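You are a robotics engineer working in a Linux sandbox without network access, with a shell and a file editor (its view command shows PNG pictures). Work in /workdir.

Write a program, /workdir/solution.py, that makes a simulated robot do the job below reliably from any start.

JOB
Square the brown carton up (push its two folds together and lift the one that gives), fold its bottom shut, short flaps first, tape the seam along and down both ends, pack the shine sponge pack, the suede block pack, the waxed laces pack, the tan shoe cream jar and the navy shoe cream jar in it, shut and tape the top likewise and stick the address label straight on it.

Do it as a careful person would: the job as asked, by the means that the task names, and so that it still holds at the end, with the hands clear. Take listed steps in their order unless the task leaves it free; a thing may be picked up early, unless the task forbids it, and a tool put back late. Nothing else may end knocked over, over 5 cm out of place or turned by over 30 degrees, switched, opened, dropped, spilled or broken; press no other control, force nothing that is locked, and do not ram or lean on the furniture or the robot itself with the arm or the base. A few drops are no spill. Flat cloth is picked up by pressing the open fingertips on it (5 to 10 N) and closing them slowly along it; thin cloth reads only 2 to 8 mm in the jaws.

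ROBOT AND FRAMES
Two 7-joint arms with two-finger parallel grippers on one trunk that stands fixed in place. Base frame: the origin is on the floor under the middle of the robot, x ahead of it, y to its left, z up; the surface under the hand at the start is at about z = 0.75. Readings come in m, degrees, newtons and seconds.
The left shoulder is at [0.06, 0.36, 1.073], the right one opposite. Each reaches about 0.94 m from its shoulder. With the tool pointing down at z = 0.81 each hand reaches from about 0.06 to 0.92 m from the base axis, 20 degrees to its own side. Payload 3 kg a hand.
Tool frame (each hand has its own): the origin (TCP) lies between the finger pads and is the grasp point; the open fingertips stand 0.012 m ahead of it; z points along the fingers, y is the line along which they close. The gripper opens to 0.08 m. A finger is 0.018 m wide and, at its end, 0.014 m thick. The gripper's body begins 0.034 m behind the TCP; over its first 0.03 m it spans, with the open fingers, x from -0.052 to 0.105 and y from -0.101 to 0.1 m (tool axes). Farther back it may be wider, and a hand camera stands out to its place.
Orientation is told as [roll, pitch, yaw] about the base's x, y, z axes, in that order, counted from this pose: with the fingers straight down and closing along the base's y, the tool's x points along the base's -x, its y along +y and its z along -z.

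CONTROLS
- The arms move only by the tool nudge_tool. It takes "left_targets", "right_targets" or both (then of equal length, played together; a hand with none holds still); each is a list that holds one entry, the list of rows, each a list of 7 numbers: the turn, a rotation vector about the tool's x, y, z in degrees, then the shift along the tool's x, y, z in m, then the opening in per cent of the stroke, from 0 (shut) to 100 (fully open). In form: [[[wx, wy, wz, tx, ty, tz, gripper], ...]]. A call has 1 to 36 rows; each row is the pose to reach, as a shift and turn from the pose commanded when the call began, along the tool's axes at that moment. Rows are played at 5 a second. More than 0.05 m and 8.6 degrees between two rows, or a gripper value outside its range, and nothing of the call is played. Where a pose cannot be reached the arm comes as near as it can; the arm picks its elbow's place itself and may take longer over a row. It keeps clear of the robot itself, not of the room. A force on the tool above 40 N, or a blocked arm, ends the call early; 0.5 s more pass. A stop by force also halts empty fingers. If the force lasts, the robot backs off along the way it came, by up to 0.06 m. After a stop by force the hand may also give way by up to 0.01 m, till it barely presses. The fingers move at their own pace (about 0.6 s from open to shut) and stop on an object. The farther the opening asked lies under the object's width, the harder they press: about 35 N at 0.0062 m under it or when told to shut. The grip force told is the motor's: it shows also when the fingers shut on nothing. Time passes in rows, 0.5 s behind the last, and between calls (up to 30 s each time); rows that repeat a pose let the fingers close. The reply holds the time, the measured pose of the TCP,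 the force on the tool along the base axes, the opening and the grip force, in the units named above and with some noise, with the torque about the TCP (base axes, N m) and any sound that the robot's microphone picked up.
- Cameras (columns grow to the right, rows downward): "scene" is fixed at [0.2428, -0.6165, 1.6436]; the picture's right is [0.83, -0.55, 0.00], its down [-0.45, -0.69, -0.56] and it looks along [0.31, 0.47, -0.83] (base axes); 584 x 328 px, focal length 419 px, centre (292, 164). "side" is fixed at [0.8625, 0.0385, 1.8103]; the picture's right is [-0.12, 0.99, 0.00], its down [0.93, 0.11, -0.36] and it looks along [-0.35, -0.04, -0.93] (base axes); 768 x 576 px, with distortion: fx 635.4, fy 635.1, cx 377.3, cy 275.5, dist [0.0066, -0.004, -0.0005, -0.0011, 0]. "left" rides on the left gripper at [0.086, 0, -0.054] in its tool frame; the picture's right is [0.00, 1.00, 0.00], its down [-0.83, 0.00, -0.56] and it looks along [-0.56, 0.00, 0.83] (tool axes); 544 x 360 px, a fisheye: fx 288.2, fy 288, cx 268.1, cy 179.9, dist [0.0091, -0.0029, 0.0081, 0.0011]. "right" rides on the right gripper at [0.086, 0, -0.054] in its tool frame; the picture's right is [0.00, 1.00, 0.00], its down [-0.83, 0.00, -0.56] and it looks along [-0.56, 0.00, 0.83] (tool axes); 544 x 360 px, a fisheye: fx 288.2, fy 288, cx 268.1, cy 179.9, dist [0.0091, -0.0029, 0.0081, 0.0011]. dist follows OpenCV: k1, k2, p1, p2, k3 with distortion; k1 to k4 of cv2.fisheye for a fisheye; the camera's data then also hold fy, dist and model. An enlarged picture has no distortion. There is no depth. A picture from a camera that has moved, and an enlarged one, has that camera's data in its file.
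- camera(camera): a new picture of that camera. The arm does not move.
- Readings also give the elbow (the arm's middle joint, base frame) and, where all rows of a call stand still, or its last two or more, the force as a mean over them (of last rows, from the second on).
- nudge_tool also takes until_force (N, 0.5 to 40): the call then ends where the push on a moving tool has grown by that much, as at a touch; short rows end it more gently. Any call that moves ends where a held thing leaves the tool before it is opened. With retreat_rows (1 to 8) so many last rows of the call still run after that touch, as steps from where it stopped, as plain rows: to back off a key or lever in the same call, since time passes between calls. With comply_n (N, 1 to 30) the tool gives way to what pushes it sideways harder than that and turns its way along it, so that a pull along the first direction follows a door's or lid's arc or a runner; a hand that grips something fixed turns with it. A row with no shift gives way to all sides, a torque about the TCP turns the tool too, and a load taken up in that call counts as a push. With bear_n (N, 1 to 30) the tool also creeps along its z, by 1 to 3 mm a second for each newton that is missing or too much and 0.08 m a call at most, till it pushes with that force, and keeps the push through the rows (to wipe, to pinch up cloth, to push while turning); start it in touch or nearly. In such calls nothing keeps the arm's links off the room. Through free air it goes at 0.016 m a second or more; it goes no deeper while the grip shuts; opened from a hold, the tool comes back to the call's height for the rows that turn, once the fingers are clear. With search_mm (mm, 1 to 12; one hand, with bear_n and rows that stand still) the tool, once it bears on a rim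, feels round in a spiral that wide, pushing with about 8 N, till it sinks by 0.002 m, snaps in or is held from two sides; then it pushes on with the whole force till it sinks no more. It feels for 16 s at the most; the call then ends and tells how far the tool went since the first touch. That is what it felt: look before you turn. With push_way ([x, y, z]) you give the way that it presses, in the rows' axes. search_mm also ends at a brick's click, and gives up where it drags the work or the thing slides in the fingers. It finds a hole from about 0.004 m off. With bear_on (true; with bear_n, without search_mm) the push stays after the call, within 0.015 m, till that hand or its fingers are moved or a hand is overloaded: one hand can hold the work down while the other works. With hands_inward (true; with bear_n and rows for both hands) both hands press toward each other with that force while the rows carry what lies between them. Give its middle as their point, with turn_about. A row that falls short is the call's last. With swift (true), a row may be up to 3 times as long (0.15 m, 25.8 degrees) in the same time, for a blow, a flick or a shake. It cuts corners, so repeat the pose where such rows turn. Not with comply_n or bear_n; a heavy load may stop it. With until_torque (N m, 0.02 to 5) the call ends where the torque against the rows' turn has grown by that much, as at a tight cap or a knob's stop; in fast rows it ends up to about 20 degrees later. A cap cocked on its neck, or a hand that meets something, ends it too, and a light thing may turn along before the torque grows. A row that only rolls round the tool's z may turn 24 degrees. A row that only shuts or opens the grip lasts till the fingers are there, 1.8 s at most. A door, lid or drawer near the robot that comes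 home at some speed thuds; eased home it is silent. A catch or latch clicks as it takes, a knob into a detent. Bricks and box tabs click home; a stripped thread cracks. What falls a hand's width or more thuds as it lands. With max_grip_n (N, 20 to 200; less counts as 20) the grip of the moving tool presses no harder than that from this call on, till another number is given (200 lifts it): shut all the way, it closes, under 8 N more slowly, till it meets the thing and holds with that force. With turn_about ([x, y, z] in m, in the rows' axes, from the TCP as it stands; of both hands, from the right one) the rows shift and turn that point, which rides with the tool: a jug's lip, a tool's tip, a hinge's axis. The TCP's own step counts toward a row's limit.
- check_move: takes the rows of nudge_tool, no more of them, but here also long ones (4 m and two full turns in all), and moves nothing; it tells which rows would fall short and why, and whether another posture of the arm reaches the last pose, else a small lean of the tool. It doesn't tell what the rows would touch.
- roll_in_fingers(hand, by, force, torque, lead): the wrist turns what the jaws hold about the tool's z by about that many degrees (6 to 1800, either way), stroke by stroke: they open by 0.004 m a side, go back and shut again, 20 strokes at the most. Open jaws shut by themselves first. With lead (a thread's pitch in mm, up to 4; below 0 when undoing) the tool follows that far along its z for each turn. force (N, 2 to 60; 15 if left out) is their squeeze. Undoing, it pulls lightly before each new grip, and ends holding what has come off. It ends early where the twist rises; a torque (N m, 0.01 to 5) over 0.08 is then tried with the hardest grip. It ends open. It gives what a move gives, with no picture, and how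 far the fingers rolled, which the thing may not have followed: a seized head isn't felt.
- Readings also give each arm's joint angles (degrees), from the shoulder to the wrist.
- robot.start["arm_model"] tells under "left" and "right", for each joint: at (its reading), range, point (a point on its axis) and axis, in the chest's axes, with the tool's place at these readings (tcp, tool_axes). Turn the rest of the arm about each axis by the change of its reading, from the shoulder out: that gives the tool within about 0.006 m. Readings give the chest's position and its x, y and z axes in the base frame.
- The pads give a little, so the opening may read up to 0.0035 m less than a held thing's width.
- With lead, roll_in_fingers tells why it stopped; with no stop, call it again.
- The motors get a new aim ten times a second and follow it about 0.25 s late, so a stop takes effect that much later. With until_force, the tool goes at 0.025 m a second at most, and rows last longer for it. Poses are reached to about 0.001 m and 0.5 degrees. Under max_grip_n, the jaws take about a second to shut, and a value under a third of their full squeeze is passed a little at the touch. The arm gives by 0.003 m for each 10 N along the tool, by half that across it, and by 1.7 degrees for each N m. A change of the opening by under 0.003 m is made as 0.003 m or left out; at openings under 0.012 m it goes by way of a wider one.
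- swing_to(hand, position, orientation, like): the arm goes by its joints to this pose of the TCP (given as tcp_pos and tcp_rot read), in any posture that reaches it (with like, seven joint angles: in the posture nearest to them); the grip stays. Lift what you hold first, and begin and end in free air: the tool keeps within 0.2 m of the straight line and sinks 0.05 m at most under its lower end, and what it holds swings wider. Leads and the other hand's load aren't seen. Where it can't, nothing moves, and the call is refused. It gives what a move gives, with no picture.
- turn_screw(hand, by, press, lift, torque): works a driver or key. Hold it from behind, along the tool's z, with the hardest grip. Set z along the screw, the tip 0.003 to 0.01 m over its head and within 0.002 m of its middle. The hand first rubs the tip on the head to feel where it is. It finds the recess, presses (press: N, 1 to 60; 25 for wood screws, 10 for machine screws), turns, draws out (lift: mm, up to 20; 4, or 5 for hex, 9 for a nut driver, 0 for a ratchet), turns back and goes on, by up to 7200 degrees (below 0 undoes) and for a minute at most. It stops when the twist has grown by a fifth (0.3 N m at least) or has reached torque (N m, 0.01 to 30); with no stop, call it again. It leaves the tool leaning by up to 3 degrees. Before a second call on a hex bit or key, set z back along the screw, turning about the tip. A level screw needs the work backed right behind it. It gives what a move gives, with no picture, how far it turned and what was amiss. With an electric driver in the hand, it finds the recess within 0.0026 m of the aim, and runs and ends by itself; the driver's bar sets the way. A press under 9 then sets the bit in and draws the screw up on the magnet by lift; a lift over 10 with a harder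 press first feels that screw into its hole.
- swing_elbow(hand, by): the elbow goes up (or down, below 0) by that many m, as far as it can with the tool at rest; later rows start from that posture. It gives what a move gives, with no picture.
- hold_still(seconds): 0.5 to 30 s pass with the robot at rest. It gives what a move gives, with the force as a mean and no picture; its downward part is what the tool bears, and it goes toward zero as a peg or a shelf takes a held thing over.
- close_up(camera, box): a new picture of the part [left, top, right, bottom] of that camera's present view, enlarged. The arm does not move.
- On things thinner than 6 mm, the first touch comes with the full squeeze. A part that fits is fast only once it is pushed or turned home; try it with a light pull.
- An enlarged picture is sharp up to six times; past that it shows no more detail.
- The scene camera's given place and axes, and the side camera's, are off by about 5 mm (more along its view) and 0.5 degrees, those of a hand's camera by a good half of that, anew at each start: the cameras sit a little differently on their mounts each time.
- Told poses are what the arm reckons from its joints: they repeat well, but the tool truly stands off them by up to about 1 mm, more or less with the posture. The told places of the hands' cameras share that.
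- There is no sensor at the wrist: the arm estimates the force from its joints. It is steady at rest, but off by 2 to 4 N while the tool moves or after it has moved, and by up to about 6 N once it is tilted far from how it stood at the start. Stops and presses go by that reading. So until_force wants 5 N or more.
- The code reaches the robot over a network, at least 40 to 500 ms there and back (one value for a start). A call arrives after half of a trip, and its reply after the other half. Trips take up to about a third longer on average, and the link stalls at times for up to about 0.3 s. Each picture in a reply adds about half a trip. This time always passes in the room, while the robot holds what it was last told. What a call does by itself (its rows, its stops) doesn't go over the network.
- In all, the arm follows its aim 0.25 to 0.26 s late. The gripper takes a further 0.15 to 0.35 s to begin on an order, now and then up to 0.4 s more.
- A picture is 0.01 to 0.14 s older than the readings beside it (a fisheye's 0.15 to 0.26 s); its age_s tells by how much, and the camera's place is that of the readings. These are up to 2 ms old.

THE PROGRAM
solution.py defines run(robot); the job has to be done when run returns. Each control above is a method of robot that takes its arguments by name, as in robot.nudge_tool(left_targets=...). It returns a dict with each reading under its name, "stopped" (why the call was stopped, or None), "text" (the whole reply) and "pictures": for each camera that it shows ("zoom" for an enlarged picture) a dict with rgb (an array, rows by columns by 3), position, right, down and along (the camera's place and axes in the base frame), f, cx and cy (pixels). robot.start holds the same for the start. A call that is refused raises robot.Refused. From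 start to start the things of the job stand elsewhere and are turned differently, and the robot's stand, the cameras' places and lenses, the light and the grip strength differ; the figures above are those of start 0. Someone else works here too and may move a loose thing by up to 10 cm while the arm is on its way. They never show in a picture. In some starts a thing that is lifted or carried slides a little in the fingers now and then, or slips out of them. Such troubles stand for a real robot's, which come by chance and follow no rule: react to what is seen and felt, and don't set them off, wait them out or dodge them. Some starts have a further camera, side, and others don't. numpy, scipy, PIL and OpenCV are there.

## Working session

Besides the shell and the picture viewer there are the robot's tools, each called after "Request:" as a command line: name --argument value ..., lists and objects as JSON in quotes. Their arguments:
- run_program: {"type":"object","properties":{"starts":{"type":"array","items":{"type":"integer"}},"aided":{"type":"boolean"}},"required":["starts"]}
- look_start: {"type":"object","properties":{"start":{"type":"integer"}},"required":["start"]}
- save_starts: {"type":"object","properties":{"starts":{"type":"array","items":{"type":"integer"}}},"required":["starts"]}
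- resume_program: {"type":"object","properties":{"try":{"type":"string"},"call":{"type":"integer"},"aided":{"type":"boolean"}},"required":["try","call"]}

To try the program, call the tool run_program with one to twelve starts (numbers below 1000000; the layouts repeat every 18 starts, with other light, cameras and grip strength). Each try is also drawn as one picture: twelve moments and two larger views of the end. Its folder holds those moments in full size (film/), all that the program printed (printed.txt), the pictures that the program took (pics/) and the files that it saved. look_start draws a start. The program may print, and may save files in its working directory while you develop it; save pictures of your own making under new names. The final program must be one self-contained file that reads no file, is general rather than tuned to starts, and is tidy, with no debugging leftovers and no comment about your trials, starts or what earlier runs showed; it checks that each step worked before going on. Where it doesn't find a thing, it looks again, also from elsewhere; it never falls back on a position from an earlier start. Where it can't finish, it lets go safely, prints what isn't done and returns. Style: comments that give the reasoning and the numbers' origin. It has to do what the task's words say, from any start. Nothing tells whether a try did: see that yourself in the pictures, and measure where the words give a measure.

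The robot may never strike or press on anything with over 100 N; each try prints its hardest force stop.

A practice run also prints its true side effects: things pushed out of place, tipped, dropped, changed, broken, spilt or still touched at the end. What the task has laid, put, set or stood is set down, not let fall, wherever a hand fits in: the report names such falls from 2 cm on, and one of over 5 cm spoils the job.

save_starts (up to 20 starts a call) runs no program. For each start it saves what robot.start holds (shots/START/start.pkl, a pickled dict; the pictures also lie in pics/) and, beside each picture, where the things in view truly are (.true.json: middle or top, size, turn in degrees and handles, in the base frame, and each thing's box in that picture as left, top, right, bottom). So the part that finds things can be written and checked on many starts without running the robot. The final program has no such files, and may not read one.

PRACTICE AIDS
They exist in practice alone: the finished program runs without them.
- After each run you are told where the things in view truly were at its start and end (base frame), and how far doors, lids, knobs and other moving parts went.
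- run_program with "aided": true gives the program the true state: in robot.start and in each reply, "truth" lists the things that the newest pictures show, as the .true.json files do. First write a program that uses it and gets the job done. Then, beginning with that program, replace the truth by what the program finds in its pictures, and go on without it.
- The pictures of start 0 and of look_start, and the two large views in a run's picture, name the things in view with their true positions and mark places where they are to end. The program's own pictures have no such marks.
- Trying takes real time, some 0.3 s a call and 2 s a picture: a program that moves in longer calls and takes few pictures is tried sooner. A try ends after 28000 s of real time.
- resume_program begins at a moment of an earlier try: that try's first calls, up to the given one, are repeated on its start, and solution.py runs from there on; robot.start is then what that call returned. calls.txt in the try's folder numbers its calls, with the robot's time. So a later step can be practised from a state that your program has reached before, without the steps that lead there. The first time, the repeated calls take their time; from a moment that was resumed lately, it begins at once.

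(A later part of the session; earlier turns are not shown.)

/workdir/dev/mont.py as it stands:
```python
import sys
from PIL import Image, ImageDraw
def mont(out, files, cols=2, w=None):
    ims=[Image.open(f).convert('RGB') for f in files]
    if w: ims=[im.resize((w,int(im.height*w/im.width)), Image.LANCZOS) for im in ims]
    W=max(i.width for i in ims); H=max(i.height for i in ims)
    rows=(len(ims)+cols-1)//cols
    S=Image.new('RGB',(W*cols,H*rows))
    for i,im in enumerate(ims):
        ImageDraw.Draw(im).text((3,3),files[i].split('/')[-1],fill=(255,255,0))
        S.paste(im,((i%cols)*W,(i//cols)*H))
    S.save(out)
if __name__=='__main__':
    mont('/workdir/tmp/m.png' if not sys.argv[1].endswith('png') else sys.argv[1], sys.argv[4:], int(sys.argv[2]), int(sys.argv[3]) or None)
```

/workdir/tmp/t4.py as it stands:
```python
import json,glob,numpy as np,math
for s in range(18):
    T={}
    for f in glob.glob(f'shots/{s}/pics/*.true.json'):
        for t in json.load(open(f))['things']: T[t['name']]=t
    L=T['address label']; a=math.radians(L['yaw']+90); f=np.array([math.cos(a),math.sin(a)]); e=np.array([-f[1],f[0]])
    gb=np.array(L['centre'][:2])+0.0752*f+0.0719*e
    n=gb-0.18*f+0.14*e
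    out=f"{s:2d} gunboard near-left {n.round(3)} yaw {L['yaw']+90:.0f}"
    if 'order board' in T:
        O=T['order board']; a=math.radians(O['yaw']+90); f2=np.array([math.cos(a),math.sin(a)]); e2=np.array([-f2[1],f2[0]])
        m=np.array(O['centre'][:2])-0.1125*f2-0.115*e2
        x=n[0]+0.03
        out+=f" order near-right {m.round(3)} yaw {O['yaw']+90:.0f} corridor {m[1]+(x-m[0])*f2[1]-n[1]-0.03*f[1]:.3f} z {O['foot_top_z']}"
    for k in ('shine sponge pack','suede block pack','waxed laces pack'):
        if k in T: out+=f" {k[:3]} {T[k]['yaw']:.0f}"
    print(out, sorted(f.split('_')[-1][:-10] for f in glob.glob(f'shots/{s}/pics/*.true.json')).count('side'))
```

```bash
cd /workdir; cat dev/dry.py; cat dev/sweep.py; cat dev/cam.py; python3 tmp/t4.py
```

```text
"""Kinematic stand-in for the robot: min-norm local IK, clearances against a box model of the table's things."""
import sys, json, glob, math, pickle, numpy as np
sys.path.insert(0, '/workdir/dev')
import ak
from scipy.spatial.transform import Rotation as Rot
DOWN = np.diag([-1., 1, -1])
def frames(h, q):
    r = np.radians(q) * ak.SG[h]; S = ak.SH[h]; A = np.zeros((7, 3)); P = np.zeros((7, 3))
    R = np.eye(3); A[0] = R[:, 2]; R = R @ ak.Rz(r[0]); A[1] = R[:, 1]; R = R @ ak.Ry(r[1]); A[2] = R[:, 2]; R = R @ ak.Rz(r[2]); P[:3] = S
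    E = S + R @ ak.UA; P[3] = E; A[3] = R[:, 1]; R = R @ ak.Ry(r[3]); W = E + R @ ak.FA; P[4] = P[5] = W
    A[4] = R[:, 2]; R = R @ ak.Rz(r[4]); A[5] = R[:, 1]; R5 = R; R = R @ ak.Ry(r[5]); p = W + R @ ak.HA; P[6] = p; A[6] = R[:, 2]
    return p, R @ ak.Rz(r[6]), P, A * ak.SG[h][:, None], R5
def logm(M):
    v = np.array([M[2, 1] - M[1, 2], M[0, 2] - M[2, 0], M[1, 0] - M[0, 1]]) / 2; s = np.linalg.norm(v)
    return v if s < 1e-9 else v / s * math.atan2(s, (np.trace(M) - 1) / 2)
def ik(h, p, R, q, it=25):
    lo, hi = ak.LIM[h][:, 0] + 0.5, ak.LIM[h][:, 1] - 0.5; q = q.copy()
    for _ in range(it):
        pp, RR, P, A, _ = frames(h, q); er = np.r_[p - pp, 0.3 * logm(R @ RR.T)]
        if np.linalg.norm(er) < 3e-4: break
        J = np.vstack([np.cross(A, pp - P).T, 0.3 * A.T])
        for _ in range(3):
            dq = np.degrees(J.T @ np.linalg.solve(J @ J.T + 2e-4 * np.eye(6), er))
            bad = ((q <= lo + 1e-9) & (dq < 0)) | ((q >= hi - 1e-9) & (dq > 0))
            if not bad.any(): break
            J[:, bad] = 0
        q = np.clip(q + dq * min(1, 12 / (np.abs(dq).max() + 1e-12)), lo, hi)
    return q, np.linalg.norm(er)
def grid(xs, ys, zs): return np.array([(x, y, z) for x in xs for y in ys for z in zs], float)
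BODY = np.vstack([grid((-.02, .02), np.linspace(-.1, .1, 9), (-.034,)), grid((-.032, .032), np.linspace(-.1, .1, 7), (-.06, -.1)),
                  grid((.075, .106), (-.02, .02), (-.048, -.078)), grid((-.052,), (-.03, .03), (-.04, -.077)),
                  [(.044 * math.cos(a), .044 * math.sin(a), z) for a in np.arange(0, 6.28, 0.785) for z in (-.11, -.15, -.19)]])
def hand_pts(g): 
    w = g * 0.0004
    return np.vstack([BODY, grid((-.009, .009), (-w - .014, w + .014), (.012,)), grid((-.009, .009), (-w - .02, w + .02), (-.02,))])
def spheres(h, q):
    p, R, P, A, R5 = frames(h, q); S, E, W = P[0], P[3], P[4]; top = p - R[:, 2] * 0.2071
    return np.array([np.r_[S + (E - S) * k, .07] for k in (0.3, .65, 1)] + [np.r_[E + (W - E) * k, .062] for k in (.25, .5, .75)] + [np.r_[W, .058], np.r_[top, .052], np.r_[top - R[:, 2] * .04, .052]])
def things(s):
    T = {}
    for f in glob.glob(f'/workdir/shots/{s}/pics/*.true.json'):
        for t in json.load(open(f))['things']: T[t['name']] = t
    if 'order board' not in T:
        c = T['shine sponge pack']['centre']; T['order board'] = dict(centre=[c[0] - .057, c[1] + .041, .754], yaw=T['shine sponge pack']['yaw'] + 3)
    return T
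def obstacles(T):
    L = T['address label']; a = L['yaw'] + 90; f = np.array([math.cos(math.radians(a)), math.sin(math.radians(a)), 0]); e = np.array([-f[1], f[0], 0])
    H = np.array(L['centre']) - .019 * f + .14 * e; H[2] = 0; up = lambda z: np.array([0, 0, z])
    O = {'feeder': (H + .045 * f - .14 * e + up(.796), (.06, .06, .0385), a), 'gun': (H + .16 * f + .018 * e + up(.788), (.085, .062, .029), a), 'handle': (H + up(.78), (.06, .016, .02), a),
         'leaflet': (np.array([H[0] + .42, H[1] + .17, .84]), (.08, .2, .09), 0), 'table': (np.array([H[0] - .135 + .5, 0, .7]), (.5, 1, .05), 0)}
    for n, t in T.items():
        if 'pack' in n or 'jar' in n: O[n.split()[0]] = (np.array(t['centre']), np.array(t['size']) / 2, t['yaw'])
    return O
def box_dist(pts, box):
    c, half, yaw = box; d = np.abs((pts - c) @ ak.Rz(math.radians(yaw))) - half
    return np.linalg.norm(np.maximum(d, 0), axis=1) + np.minimum(d.max(1), 0)
class Dry:
    class Refused(Exception): pass
    def __init__(s, layout, verbose=0):
        st = pickle.load(open(f'/workdir/shots/{layout}/start.pkl', 'rb')); s.T = things(layout); s.O = obstacles(s.T); s.verbose = verbose
        s.q = {h: np.array(st[h + '_joint angles'], float) for h in ('left', 'right')}; s.g = {h: 100. for h in s.q}; s.t = 0; s.n = 0
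        s.cmd = {h: frames(h, s.q[h])[:2] for h in s.q}; s.start = s.reply(); s.notes = []; s.ignore = set(); s.tag = ''; s.held = {}
    def reply(s, stopped=None):
        r = dict(stopped=stopped, text='', time=round(s.t, 1))
        for h, q in s.q.items():
            p, R = frames(h, q)[:2]
            r.update({h + '_tcp_pos': p.tolist(), h + '_tcp_rot': Rot.from_matrix(R @ DOWN.T).as_euler('xyz', degrees=True).tolist(), h + '_ft_force': [0, 0, 0], h + '_torque': [0, 0, 0],
                      h + '_grip_width': round(s.g[h] * .0008, 4), h + '_grip_force': 0, h + '_elbow': frames(h, q)[2][3].tolist(), h + '_joint angles': q.tolist()})
        return r
    def note(s, key, value):
        s.notes.append((s.n, key, value))
    def check(s, moved):
        pts = {}; sp = {h: spheres(h, s.q[h]) for h in s.q}
        for h in s.q:
            p, R = frames(h, s.q[h])[:2]; pts[h] = p + np.vstack([hand_pts(s.g[h])] + ([s.held[h]] if h in s.held else [])) @ R.T
        for h in moved:
            m = ak.margin(h, s.q[h])
            if m < 3: s.note(h[0] + ' limit j%d' % (1 + np.argmin(np.minimum(s.q[h] - ak.LIM[h][:, 0], ak.LIM[h][:, 1] - s.q[h]))), m)
            for n, B in s.O.items():
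                if n in s.ignore: continue
                d = min(box_dist(pts[h] if n != 'table' else pts[h][:len(BODY)], B).min(), (box_dist(sp[h][:, :3], B) - sp[h][:, 3]).min())
                if d < 0.006: s.note(h[0] + ' hits ' + n, d)
        a, b = sp['left'], sp['right']
        d = min((np.linalg.norm(a[:, None, :3] - b[None, :, :3], axis=2) - a[:, None, 3] - b[None, :, 3]).min(), np.linalg.norm(pts['left'][:, None] - pts['right'][None], axis=2).min() - .005,
                (np.linalg.norm(pts['left'][:, None] - b[None, :, :3], axis=2) - b[None, :, 3]).min(), (np.linalg.norm(pts['right'][:, None] - a[None, :, :3], axis=2) - a[None, :, 3]).min())
        if d < 0.02: s.note('arms', d)
    def nudge_tool(s, left_targets=None, right_targets=None, **kw):
        s.n += 1; rows = {h: r[0] for h, r in (('left', left_targets), ('right', right_targets)) if r}; base = dict(s.cmd); err = {h: 0 for h in rows}
        n = len(next(iter(rows.values()))); assert n <= 36
        for i in range(n):
            for h, r in rows.items():
                p0, R0 = base[h]; p = p0 + R0 @ r[i][3:6]; R = R0 @ Rot.from_rotvec(np.radians(r[i][:3])).as_matrix()
                assert np.linalg.norm(p - s.cmd[h][0]) <= 0.0501 and np.degrees(np.linalg.norm(logm(R @ s.cmd[h][1].T))) <= 8.61, 'row too long'
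                q, e = ik(h, p, R, s.q[h]); jump = np.abs(q - s.q[h]).max()
                if jump > 30: s.note(h[0] + ' fast', -jump)
                s.q[h] = q; s.cmd[h] = (p, R); s.g[h] = r[i][6]; err[h] = max(err[h], e)
            s.check(rows)
        for h in rows:
            if err[h] > 0.002: s.note(h[0] + ' SHORT', -err[h]); s.cmd[h] = frames(h, s.q[h])[:2]
        s.t += n * 0.2 + 0.8
        return s.reply()
    def swing_to(s, hand, position, orientation, like):
        s.n += 1; p = np.array(position); R = Rot.from_euler('xyz', orientation, degrees=True).as_matrix() @ DOWN; q0 = s.q[hand]; q1 = np.array(like); p0 = frames(hand, q0)[0]; off = sink = 0
        for k in np.linspace(0, 1, 14)[1:]:
            s.q[hand] = q0 + (q1 - q0) * k; x = frames(hand, s.q[hand])[0]; d = p - p0; u = np.clip((x - p0) @ d / (d @ d + 1e-9), 0, 1)
            off = max(off, np.linalg.norm(x - p0 - d * u)); sink = max(sink, min(p[2], p0[2]) - x[2]); s.check([hand])
        if off > 0.18: s.note(hand[0] + ' swing off', -off)
        if sink > 0.045: s.note(hand[0] + ' swing sinks', -sink)
        s.cmd[hand] = (p, R); s.t += 3
        return s.reply()
    def swing_elbow(s, hand, by):
        s.n += 1; q = s.q[hand]; z1 = frames(hand, q)[2][3][2] + by; p, R = s.cmd[hand]
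        for _ in range(200):
            pp, RR, P, A, _ = frames(hand, q); left = z1 - P[3][2]
            if abs(left) < 0.002: break
            N = np.linalg.svd(np.vstack([np.cross(A, pp - P).T, A.T]))[2][-1]; rate = np.cross(A[:3], P[3] - P[:3])[:, 2] @ N[:3]
            q2 = ik(hand, p, R, q + np.sign(rate * left) * N * 1.0)[0]
            if ak.margin(hand, q2) < 1 and ak.margin(hand, q2) < ak.margin(hand, q) + 1e-6: break
            q = q2
        s.q[hand] = q; s.check([hand]); s.t += 2
        return s.reply()
    def hold_still(s, seconds): s.n += 1; s.t += seconds; return s.reply()
    def camera(s, camera): s.n += 1; return dict(pictures={camera: None}, truth=[])
    def report(s, tags):
        out = {}
        for n, k, v in s.notes:
            tag = next((t for m, t in tags if m >= n), '?'); out[(tag, k)] = min(out.get((tag, k), 9e9), v)
        return '; '.join(f'{t}: {k} {v:.3f}' if abs(v) < 1 else f'{t}: {k} {v:.0f}' for (t, k), v in out.items())
def load(files, verbose):
    ns = {}; tags = []
    ns.update(CALL0=0)
    for f in files: exec(compile(open(f).read(), f, 'exec'), ns)
    def show(b, tag='', hands=None):
        tags.append((b.robot.n, tag))
        if verbose and (verbose is True or any(v in tag for v in verbose)):
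            for h in hands or getattr(b, 'moved', ()): print(f'   {tag:10s}', h[0], np.round(b.pos(h), 3), np.round(b.robot.q[h]).astype(int), 'sw', round(ak.swivel(h, b.robot.q[h])))
    ns.update(show=show, log=lambda *a: None, truth=lambda *a, **k: None, save=lambda *a: None, TAGS=tags)
    return ns
if __name__ == '__main__':
    from multiprocessing import Pool
    main = sys.argv[1]; layouts = range(18) if sys.argv[2] == 'all' else [int(v) for v in sys.argv[2].split(',')]
    verbose = (sys.argv[3] == 'v' or sys.argv[3].split(',')) if len(sys.argv) > 3 else False
    def one(s):
        ns = load(['src/a_core.py', 'src/b_see.py', 'src/c_job.py', 'src/t_truth.py', f'src/{main}.py'], verbose); r = Dry(s); b = ns['Rig'](r); end = ''
        try: ns['dry'](b, r.T)
        except ns['Failed'] as e: end = 'FAILED ' + str(e) + ' after ' + str(ns['TAGS'][-2:])
        return f'{s:2d} t={r.t:.0f} n={r.n} {r.report(ns["TAGS"])} {end}'
    if verbose:
        for s in layouts: print(one(s))
    else:
        with Pool(2) as pool:
            for line in pool.imap(one, layouts): print(line, flush=True)
"""usage: sweep.py main 'stages' layouts 'dict of lists' [top]"""
import sys, os, itertools, collections
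sys.path.insert(0, '/workdir/dev')
import dry, numpy as np
from multiprocessing import Pool
main = sys.argv[1]; os.environ['S'] = sys.argv[2]; layouts = list(range(18)) if sys.argv[3] == 'all' else [int(v) for v in sys.argv[3].split(',')]
G = eval(sys.argv[4]); top = int(sys.argv[5]) if len(sys.argv) > 5 else 6
def one(a):
    k, s = a; os.environ['K'] = repr(k)
    ns = dry.load(['src/a_core.py', 'src/b_see.py', 'src/c_job.py', 'src/t_truth.py', f'src/{main}.py'], False); r = dry.Dry(s); b = ns['Rig'](r); out = {}
    try: ns['dry'](b, r.T)
    except ns['Failed'] as e: out['FAIL ' + str(e)[:14] + ' after ' + [t for n, t in ns['TAGS'] if t != 'BLOCKED'][-1] if ns['TAGS'] else 'FAIL'] = -1
    for n, key, v in r.notes:
        tag = next((t for m, t in ns['TAGS'] if m >= n), '?')
        if 'swing sinks' in key and n <= 2: continue
        out[tag + ':' + key] = min(out.get(tag + ':' + key, 9e9), v)
    return out
combos = [dict(zip(G, v)) for v in itertools.product(*G.values())]
with Pool(2) as p: R = p.map(one, [(k, s) for k in combos for s in layouts], chunksize=1)
rows = []
for i, k in enumerate(combos):
    agg = collections.defaultdict(list); score = 0
    for s, o in zip(layouts, R[i * len(layouts):]):
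        for key, v in o.items():
            agg[key].append((s, v)); score += 30 if 'FAIL' in key else 8 if 'SHORT' in key else 4 if 'fast' in key or (('hits' in key or 'arms' in key) and v < 0) else 1
    rows.append((score, k, agg))
rows.sort(key=lambda r: r[0])
for score, k, agg in rows[:top]:
    print(score, {n: v for n, v in k.items() if len(G[n]) > 1}, '|', '; '.join(f"{key} {min(v for s, v in L):.3g} {[s for s, v in L] if len(L) < 5 else 'x%d' % len(L)}".replace(', ', ',') for key, L in agg.items())[:int(os.environ.get('W', 400))])
import numpy as np, cv2
def project(P, X):
    X = np.asarray(X, float); d = X - P['position']
    a, b, c = d @ P['right'], d @ P['down'], d @ P['along']
    fy = P.get('fy', P['f']); k = P.get('dist')
    if P.get('model') == 'fisheye':
        r = np.hypot(a, b) + 1e-12; th = np.arctan2(r, c); t2 = th * th
        s = th * (1 + t2 * (k[0] + t2 * (k[1] + t2 * (k[2] + t2 * k[3])))) / r
        x, y = a * s, b * s
    else:
        c = np.maximum(c, 1e-6); x, y = a / c, b / c
        if k is not None:
            r2 = x * x + y * y; g = 1 + r2 * (k[0] + r2 * (k[1] + r2 * k[4]))
            x, y = x * g + 2 * k[2] * x * y + k[3] * (r2 + 2 * x * x), y * g + k[2] * (r2 + 2 * y * y) + 2 * k[3] * x * y
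    return np.stack([P['cx'] + P['f'] * x, P['cy'] + fy * y], -1)
def rays(P, uv):
    uv = np.asarray(uv, float); fy = P.get('fy', P['f']); k = P.get('dist')
    x = (uv[..., 0] - P['cx']) / P['f']; y = (uv[..., 1] - P['cy']) / fy
    if P.get('model') == 'fisheye':
        rd = np.hypot(x, y) + 1e-12; th = rd.copy()
        for _ in range(8):
            t2 = th * th; th = rd / (1 + t2 * (k[0] + t2 * (k[1] + t2 * (k[2] + t2 * k[3]))))
        a, b, c = x / rd * np.sin(th), y / rd * np.sin(th), np.cos(th)
    else:
        a, b = x, y
        if k is not None:
            for _ in range(6):
                r2 = a * a + b * b; g = 1 + r2 * (k[0] + r2 * (k[1] + r2 * k[4]))
                a, b = (x - 2 * k[2] * a * b - k[3] * (r2 + 2 * a * a)) / g, (y - k[2] * (r2 + 2 * b * b) - 2 * k[3] * a * b) / g
        c = np.ones_like(a)
    d = a[..., None] * P['right'] + b[..., None] * P['down'] + c[..., None] * P['along']
    return d / np.linalg.norm(d, axis=-1, keepdims=True)
def on_z(P, uv, z):
    d = rays(P, uv); return P['position'] + d * ((z - P['position'][2]) / d[..., 2])[..., None]
def ortho(P, z, x0, x1, y0, y1, res):
    xs = np.arange(x1, x0, -res); ys = np.arange(y1, y0, -res)
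    X = np.stack(list(np.meshgrid(xs, ys, indexing='ij')) + [np.full((len(xs), len(ys)), z)], -1)
    uv = project(P, X).astype(np.float32)
    return cv2.remap(P['rgb'], uv[..., 0], uv[..., 1], cv2.INTER_LINEAR)
def load(path):
    import json
    from PIL import Image
    P = json.load(open(path + '.json'))
    for k in ('position', 'right', 'down', 'along', 'dist'):
        if k in P: P[k] = np.array(P[k], float)
    P['rgb'] = np.array(Image.open(path + '.png').convert('RGB'))
    return P
 0 gunboard near-left [ 0.403 -0.262] yaw 4 order near-right [0.376 0.217] yaw -4 corridor 0.473 z [0.75, 0.759] shi -97 sue -1 wax -4 1
 1 gunboard near-left [ 0.492 -0.372] yaw 0 order near-right [0.478 0.136] yaw -1 corridor 0.507 z [0.75, 0.759] shi -94 sue 2 wax -1 1
 2 gunboard near-left [ 0.559 -0.192] yaw -1 order near-right [0.538 0.254] yaw 1 corridor 0.448 z [0.75, 0.759] shi -92 sue 4 wax 1 1
 3 gunboard near-left [ 0.485 -0.265] yaw 0 shi -93 sue 3 wax 0 1
 4 gunboard near-left [ 0.379 -0.276] yaw 6 order near-right [0.396 0.255] yaw 0 corridor 0.528 z [0.75, 0.759] shi -93 sue 3 wax 0 1
 5 gunboard near-left [ 0.394 -0.191] yaw 2 order near-right [0.381 0.26 ] yaw -3 corridor 0.448 z [0.75, 0.759] shi -96 sue 0 wax -3 1
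 6 gunboard near-left [ 0.509 -0.247] yaw -1 order near-right [0.494 0.233] yaw 2 corridor 0.483 z [0.75, 0.759] shi -91 sue 5 wax 2 1
 7 gunboard near-left [ 0.545 -0.323] yaw 2 order near-right [0.488 0.148] yaw 4 corridor 0.476 z [0.75, 0.759] shi -89 sue 7 wax 4 1
 8 gunboard near-left [ 0.478 -0.298] yaw -1 order near-right [0.472 0.19 ] yaw -7 corridor 0.484 z [0.75, 0.759] shi -100 sue -4 wax -7 1
 9 gunboard near-left [ 0.514 -0.24 ] yaw -2 order near-right [0.487 0.206] yaw -3 corridor 0.444 z [0.75, 0.759] shi -96 sue 0 wax -3 1
10 gunboard near-left [ 0.435 -0.265] yaw 0 order near-right [0.443 0.205] yaw 0 corridor 0.470 z [0.75, 0.759] shi -93 sue 3 wax 0 1
11 gunboard near-left [ 0.57  -0.192] yaw -1 order near-right [0.529 0.264] yaw 1 corridor 0.458 z [0.75, 0.759] shi -92 sue 4 wax 1 1
12 gunboard near-left [ 0.584 -0.293] yaw -2 order near-right [0.592 0.162] yaw 0 corridor 0.456 z [0.75, 0.759] shi -93 sue 3 wax 0 1
13 gunboard near-left [ 0.514 -0.315] yaw 5 order near-right [0.49  0.168] yaw -1 corridor 0.479 z [0.75, 0.759] shi -94 sue 2 wax -1 1
14 gunboard near-left [ 0.582 -0.293] yaw -1 order near-right [0.584 0.152] yaw -1 corridor 0.445 z [0.75, 0.759] shi -94 sue 2 wax -1 1
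15 gunboard near-left [ 0.488 -0.292] yaw -2 order near-right [0.494 0.169] yaw 0 corridor 0.462 z [0.75, 0.759] shi -93 sue 3 wax 0 1
16 gunboard near-left [ 0.628 -0.35 ] yaw -2 order near-right [0.598 0.098] yaw 4 corridor 0.453 z [0.75, 0.759] shi -89 sue 7 wax 4 1
17 gunboard near-left [ 0.493 -0.31 ] yaw 1 shi -93 sue 3 wax 0 1
```

```bash
cd /workdir; for f in dev/e25.py dev/e26.py dev/e27.py; do echo "#### $f"; cat $f | cut -c1-240 | tail -40; done; for r in 033 034 036; do echo "## $r"; cut -c1-260 runs/${r}_start0/log.txt | tail -28; done
```

```text
#### dev/e25.py
def main(robot, b):
    L = V(0.522, -0.466, 0.834)
    b.look('right', L + V(-0.02, 0, 0), (0.0, 0, -1), 0.25, right=(0, 1, 0)); b.show('top', True)
    b.zoom('right', [152, 80, 392, 280], 'z0')
    b.go(right=[(V(0.45, -0.466, 1.0), hand(X * cosd(40) - Z * sind(40), Y)), (V(0.42, -0.466, 0.86),)]); b.show('side', True)
    b.pic('right', 'r1'); b.zoom('right', [152, 80, 392, 280], 'z1')
    b.go(right=[(V(0.43, -0.47, 0.815), hand(X * cosd(40) - Z * sind(40), Y), 50)]); b.show('side', True)
    b.pic('right', 'r2'); b.zoom('right', [152, 80, 392, 280], 'z2')
    zoom_at(b, 'scene', L, 0.22, 'z3')
    log([t for t in b.r.camera(camera='right')['truth'] if 'label' in t['name']])
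#### dev/e26.py
def main(robot, b):
    K = ('label',)
    L = V(0.522, -0.466, 0.834); f = V(cosd(4), sind(4), 0); e = np.cross(Z, f)
    R = hand(f * cosd(27) - Z * sind(27), e)
    tip = L - f * (0.057 - 0.018) - Z * 0.003
    P = tip - R[:, 2] * 0.012
    b.go(right=[(V(0.45, -0.466, 1.0), R, 35), (P - f * 0.05 + Z * 0.03,), (P - f * 0.03,)]); b.show('front', True)
    b.go(right=(P,), step=0.01); b.show('in'); b.pic('right', 'r0')
    b.go(right=(P, R, 0), hold=4); b.show('shut'); b.pic('right', 'r1'); b.tr('scene', keys=K); zoom_at(b, 'scene', L, 0.22, 'z1')
    b.go(right=(P + Z * 0.02,), step=0.004, hold=1); b.show('up'); b.pic('right', 'r2'); b.tr('scene', keys=K)
    b.go(right=(P + Z * 0.06,), step=0.005, hold=1); b.show('up'); b.pic('right', 'r3'); b.tr('scene', keys=K)
    b.go(right=(P + Z * 0.15,), step=0.01, hold=1); b.show('up'); b.pic('right', 'r4'); b.tr('scene', keys=K)
    log([t for t in b.truth if 'label' in t['name']])
#### dev/e27.py
def main(robot, b):
    K = ('label',)
    b.g['right'] = 0
    top = 0.764; u = Y; far = V(0.53, -0.05, top)
    def pose(back, h, p):
        R = hand(u * cosd(p) - Z * sind(p), -X)
        return (far - u * back + Z * h - R[:, 2] * 0.012, R)
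    def T(n):
        b.show(n); b.pic('right', n); t = [t for t in b.truth if 'address' in t['name']]; log('   ', t and {k: t[0][k] for k in ('centre', 'yaw', 'tilt', 'foot_top_z')})
    b.go(left=(V(0.5, 0.35, 1.1),))
    b.go(right=[(V(0.5, -0.3, 1.0), pose(0.07, 0.1, 35)[1]), pose(0.065, 0.09, 35)]); T('r0')
    b.go(right=pose(0.068, 0.068, 35), step=0.005); T('r1')
    b.go(right=pose(0.078, 0.05, 42), step=0.004); T('r2')
    b.go(right=pose(0.086, 0.032, 52), step=0.004); T('r3')
    b.go(right=pose(0.09, 0.016, 62), step=0.004); T('r4')
    b.go(right=(None, None, 20), hold=4); T('r5')
    b.go(right=(b.p['right'] - u * 0.025 + Z * 0.004,), step=0.004); T('r6')
    b.go(right=(b.p['right'] + Z * 0.06,), step=0.01); T('r7')
    zoom_at(b, 'side', far - u * 0.05, 0.2, 'z1')
## 033
[1] top t=2.9 
   r [0.5427,-0.4659,0.9908] [0,34,0] F [1.3,-1.2,-0.5] w 0.08 0 T [0.14, 0.16, -0.11] q [2, 17, -13, 107, -3, 91, -11]
[3] side t=9.9 
   r [0.4192,-0.4656,0.8597] [50,0,-90] F [2.1,1.0,2.1] w 0.08 0 T [-0.03, 0.34, 0.01] q [-31, -3, 12, 164, 152, 32, -77]
[6] side t=12.5 
   r [0.4297,-0.4693,0.8152] [50,0,-90] F [0.3,-0.3,3.3] w 0.04 0 T [0.0, 0.6, 0.15] q [-32, 8, 11, 160, 155, 39, -86]
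[{'name': 'address label', 'centre': [0.522, -0.466, 0.834], 'size': [0.076, 0.114, 0.0], 'yaw': -86.0, 'tilt': 0, 'foot_top_z': [0.833, 0.835]}, {'name': 'label feeder', 'centre': [0.548, -0.464, 0.796], 'size': [0.12, 0.118, 0.075], 'yaw': -86.0, 'tilt': 0, 
## 034
[1] front t=6.6 
   r [0.442,-0.4711,0.8358] [63,0,-86] F [0.6,1.1,4.3] w 0.0282 0 T [-0.01, 0.64, -0.05] q [-39, 8, 13, 164, 148, 55, -87]
[2] in t=8.0 
   r [0.4731,-0.4686,0.8361] [63,0,-86] F [1.8,-0.2,3.1] w 0.0282 0
[4] shut t=10.8 
   r [0.4723,-0.469,0.8435] [65,0,-86] F [-3.2,2.9,24.7] w 0.0026 35
[6] truth: address label@[0.523, -0.466, 0.84] yaw-86.0 tilt0; label feeder@[0.548, -0.464, 0.796] yaw-86.0 tilt0
[8] up t=14.5 
   r [0.4721,-0.4696,0.8558] [63,0,-86] F [1.6,-0.4,1.8] w 0.0002 35
[10] truth: address label@[0.522, -0.466, 0.846] yaw-86.0 tilt11; label feeder@[0.548, -0.464, 0.796] yaw-86.0 tilt0
[11] up t=18.3 
   r [0.4722,-0.4688,0.8963] [63,0,-86] F [1.3,0.5,1.6] w 0.0002 35
[13] truth: address label@[0.513, -0.466, 0.867] yaw-86.0 tilt38; label feeder@[0.548, -0.464, 0.796] yaw-86.0 tilt0
[14] up t=22.2 
   r [0.472,-0.4697,0.9858] [63,0,-86] F [2.4,-1.2,1.0] w 0.0002 35
[16] truth: address label@[0.511, -0.467, 0.954] yaw-86.0 tilt41; label feeder@[0.548, -0.464, 0.796] yaw-86.0 tilt0
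[{'name': 'address label', 'centre': [0.511, -0.467, 0.954], 'size': [0.076, 0.114, 0.0], 'yaw': -86.0, 'tilt': 41, 'foot_top_z': [0.919, 0.988]}, {'name': 'label feeder', 'centre': [0.548, -0.464, 0.796], 'size': [0.12, 0.118, 0.075], 'yaw': -86.0, 'tilt': 0,
## 036
0.56 60 75 0.853 right hand would fall short: row 3 (row 3: the arm is stretched; short by 0.013 m and 1.0 degrees; another posture of the arm reaches the last pose)
[4] pick t30 t=39.9 
   l [0.3494,0.55,1.0999] [0,0,0] F [-0.8,0.2,1.3] w 0.08 0 T [-0.03, 0.01, 0.0] q [-12, -40, -18, 150, -13, 70, -22]
   r [0.6947,-0.3293,0.9101] [0,30,-180] F [1.0,0.5,2.4] w 0.08 0 T [-0.19, 0.32, 0.1] q [-68, 60, 75, 120, -98, 44, -119]
0.695 30 45 0.9385 every row is in reach
0.695 30 45 0.853 every row is in reach
0.695 30 60 0.9385 right hand would fall short: row 3, 8 (row 3: the arm is stretched; short by 0.02 m and 5.0 degrees; another posture of the arm reaches the last pose)
0.695 30 60 0.853 every row is in reach
0.695 30 75 0.9385 right hand would fall short: row 3, 4 (row 3: the arm is stretched; short by 0.134 m and 33.0 degrees; another posture of the arm reaches the last pose)
0.695 30 75 0.853 right hand would fall short: row 3, 4, 8 (row 3: the arm is stretched; short by 0.11 m and 26.0 degrees; no clear posture reaches the last pose from here; it does with the tool turned by [8.0, -10.0, -8.0] degrees about the base axes)
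[5] pick t45 t=49.0 
   l [0.3494,0.55,1.0998] [0,0,0] F [-0.9,-0.1,1.5] w 0.08 0 T [-0.1, -0.02, 0.14] q [-12, -40, -18, 150, -13, 70, -22]
   r [0.6949,-0.3286,0.9099] [0,45,-180] F [1.4,0.7,3.2] w 0.08 0 T [0.02, 0.45, 0.03] q [-70, 60, 73, 123, -124, 38, -99]
0.695 45 45 0.9385 every row is in reach
0.695 45 45 0.853 every row is in reach
0.695 45 60 0.9385 right hand would fall short: row 3, 4 (row 3: the arm is stretched; short by 0.074 m and 17.0 degrees; another posture of the arm reaches the last pose)
0.695 45 60 0.853 right hand would fall short: row 3 (row 3: the arm is stretched; short by 0.044 m and 10.0 degrees; another posture of the arm reaches the last pose)
0.695 45 75 0.9385 right hand would fall short: row 3, 4, 8 (row 3: the arm is stretched; short by 0.157 m and 29.0 degrees; another posture of the arm reaches the last pose)
0.695 45 75 0.853 right hand would fall short: row 3, 4, 8 (row 3: the arm is stretched; short by 0.14 m and 25.0 degrees; another posture of the arm reaches the last pose)
[6] pick t60 t=58.7 
   l [0.3495,0.5498,1.0999] [0,0,0] F [-1.2,0.7,1.0] w 0.08 0 T [-0.03, 0.03, 0.06] q [-12, -40, -18, 150, -12, 70, -22]
   r [0.6949,-0.3294,0.9101] [0,60,-180] F [2.1,-0.3,3.4] w 0.08 0 T [-0.07, 0.65, 0.02] q [-71, 63, 73, 126, -152, 40, -80]
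0.695 60 45 0.9385 right hand would fall short: row 3 (row 3: the arm is stretched; short by 0.024 m and 4.0 degrees; another posture of the arm reaches the last pose)
0.695 60 45 0.853 every row is in reach
0.695 60 60 0.9385 right hand would fall short: row 3, 4 (row 3: the arm is stretched; short by 0.112 m and 19.0 degrees; another posture of the arm reaches the last pose)
0.695 60 60 0.853 right hand would fall short: row 3, 4 (row 3: the arm is stretched; short by 0.093 m and 14.0 degrees; another posture of the arm reaches the last pose)
0.695 60 75 0.9385 right hand would fall short: row 3, 4, 5 (row 3: the arm is stretched; short by 0.175 m and 23.0 degrees; another posture of the arm reaches the last pose)
0.695 60 75 0.853 right hand would fall short: row 3, 4, 5 (row 3: the arm is stretched; short by 0.163 m and 21.0 degrees; another posture of the arm reaches the last pose)
```

```bash
cd /workdir; ls -d runs/03[3-5]*; grep -v "^   r \[" runs/035*/log.txt | cut -c1-200; R=$(ls -d runs/035*); python3 dev/mont.py tmp/a.png 4 400 runs/033_start0/z0.png runs/033_start0/z1.png runs/033_start0/z2.png runs/034_start0/r4.png $R/r1.png $R/r4.png $R/r6.png $R/z1.png
```

```text
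runs/033_start0
runs/034_start0
runs/035_start0
[2] r0 t=29.6 
    {'centre': [0.529, -0.089, 0.825], 'yaw': 0.0, 'tilt': 47, 'foot_top_z': [0.785, 0.864]}
[4] r1 t=32.0 
    {'centre': [0.529, -0.092, 0.803], 'yaw': 0.0, 'tilt': 47, 'foot_top_z': [0.763, 0.842]}
[6] r2 t=34.5 
    {'centre': [0.529, -0.094, 0.794], 'yaw': 0.0, 'tilt': 33, 'foot_top_z': [0.763, 0.826]}
[8] r3 t=37.0 
    {'centre': [0.53, -0.099, 0.787], 'yaw': 0.0, 'tilt': 22, 'foot_top_z': [0.763, 0.81]}
[10] r4 t=39.1 
    {'centre': [0.53, -0.101, 0.779], 'yaw': 0.0, 'tilt': 1, 'foot_top_z': [0.762, 0.796]}
[12] r5 t=42.0 
    {'centre': [0.53, -0.105, 0.778], 'yaw': 0.0, 'tilt': 0, 'foot_top_z': [0.763, 0.793]}
[14] r6 t=45.0 
    {'centre': [0.529, -0.115, 0.764], 'yaw': 0.0, 'tilt': 0, 'foot_top_z': [0.763, 0.764]}
[16] r7 t=47.7 
    {'centre': [0.529, -0.115, 0.764], 'yaw': 0.0, 'tilt': 0, 'foot_top_z': [0.763, 0.764]}
```

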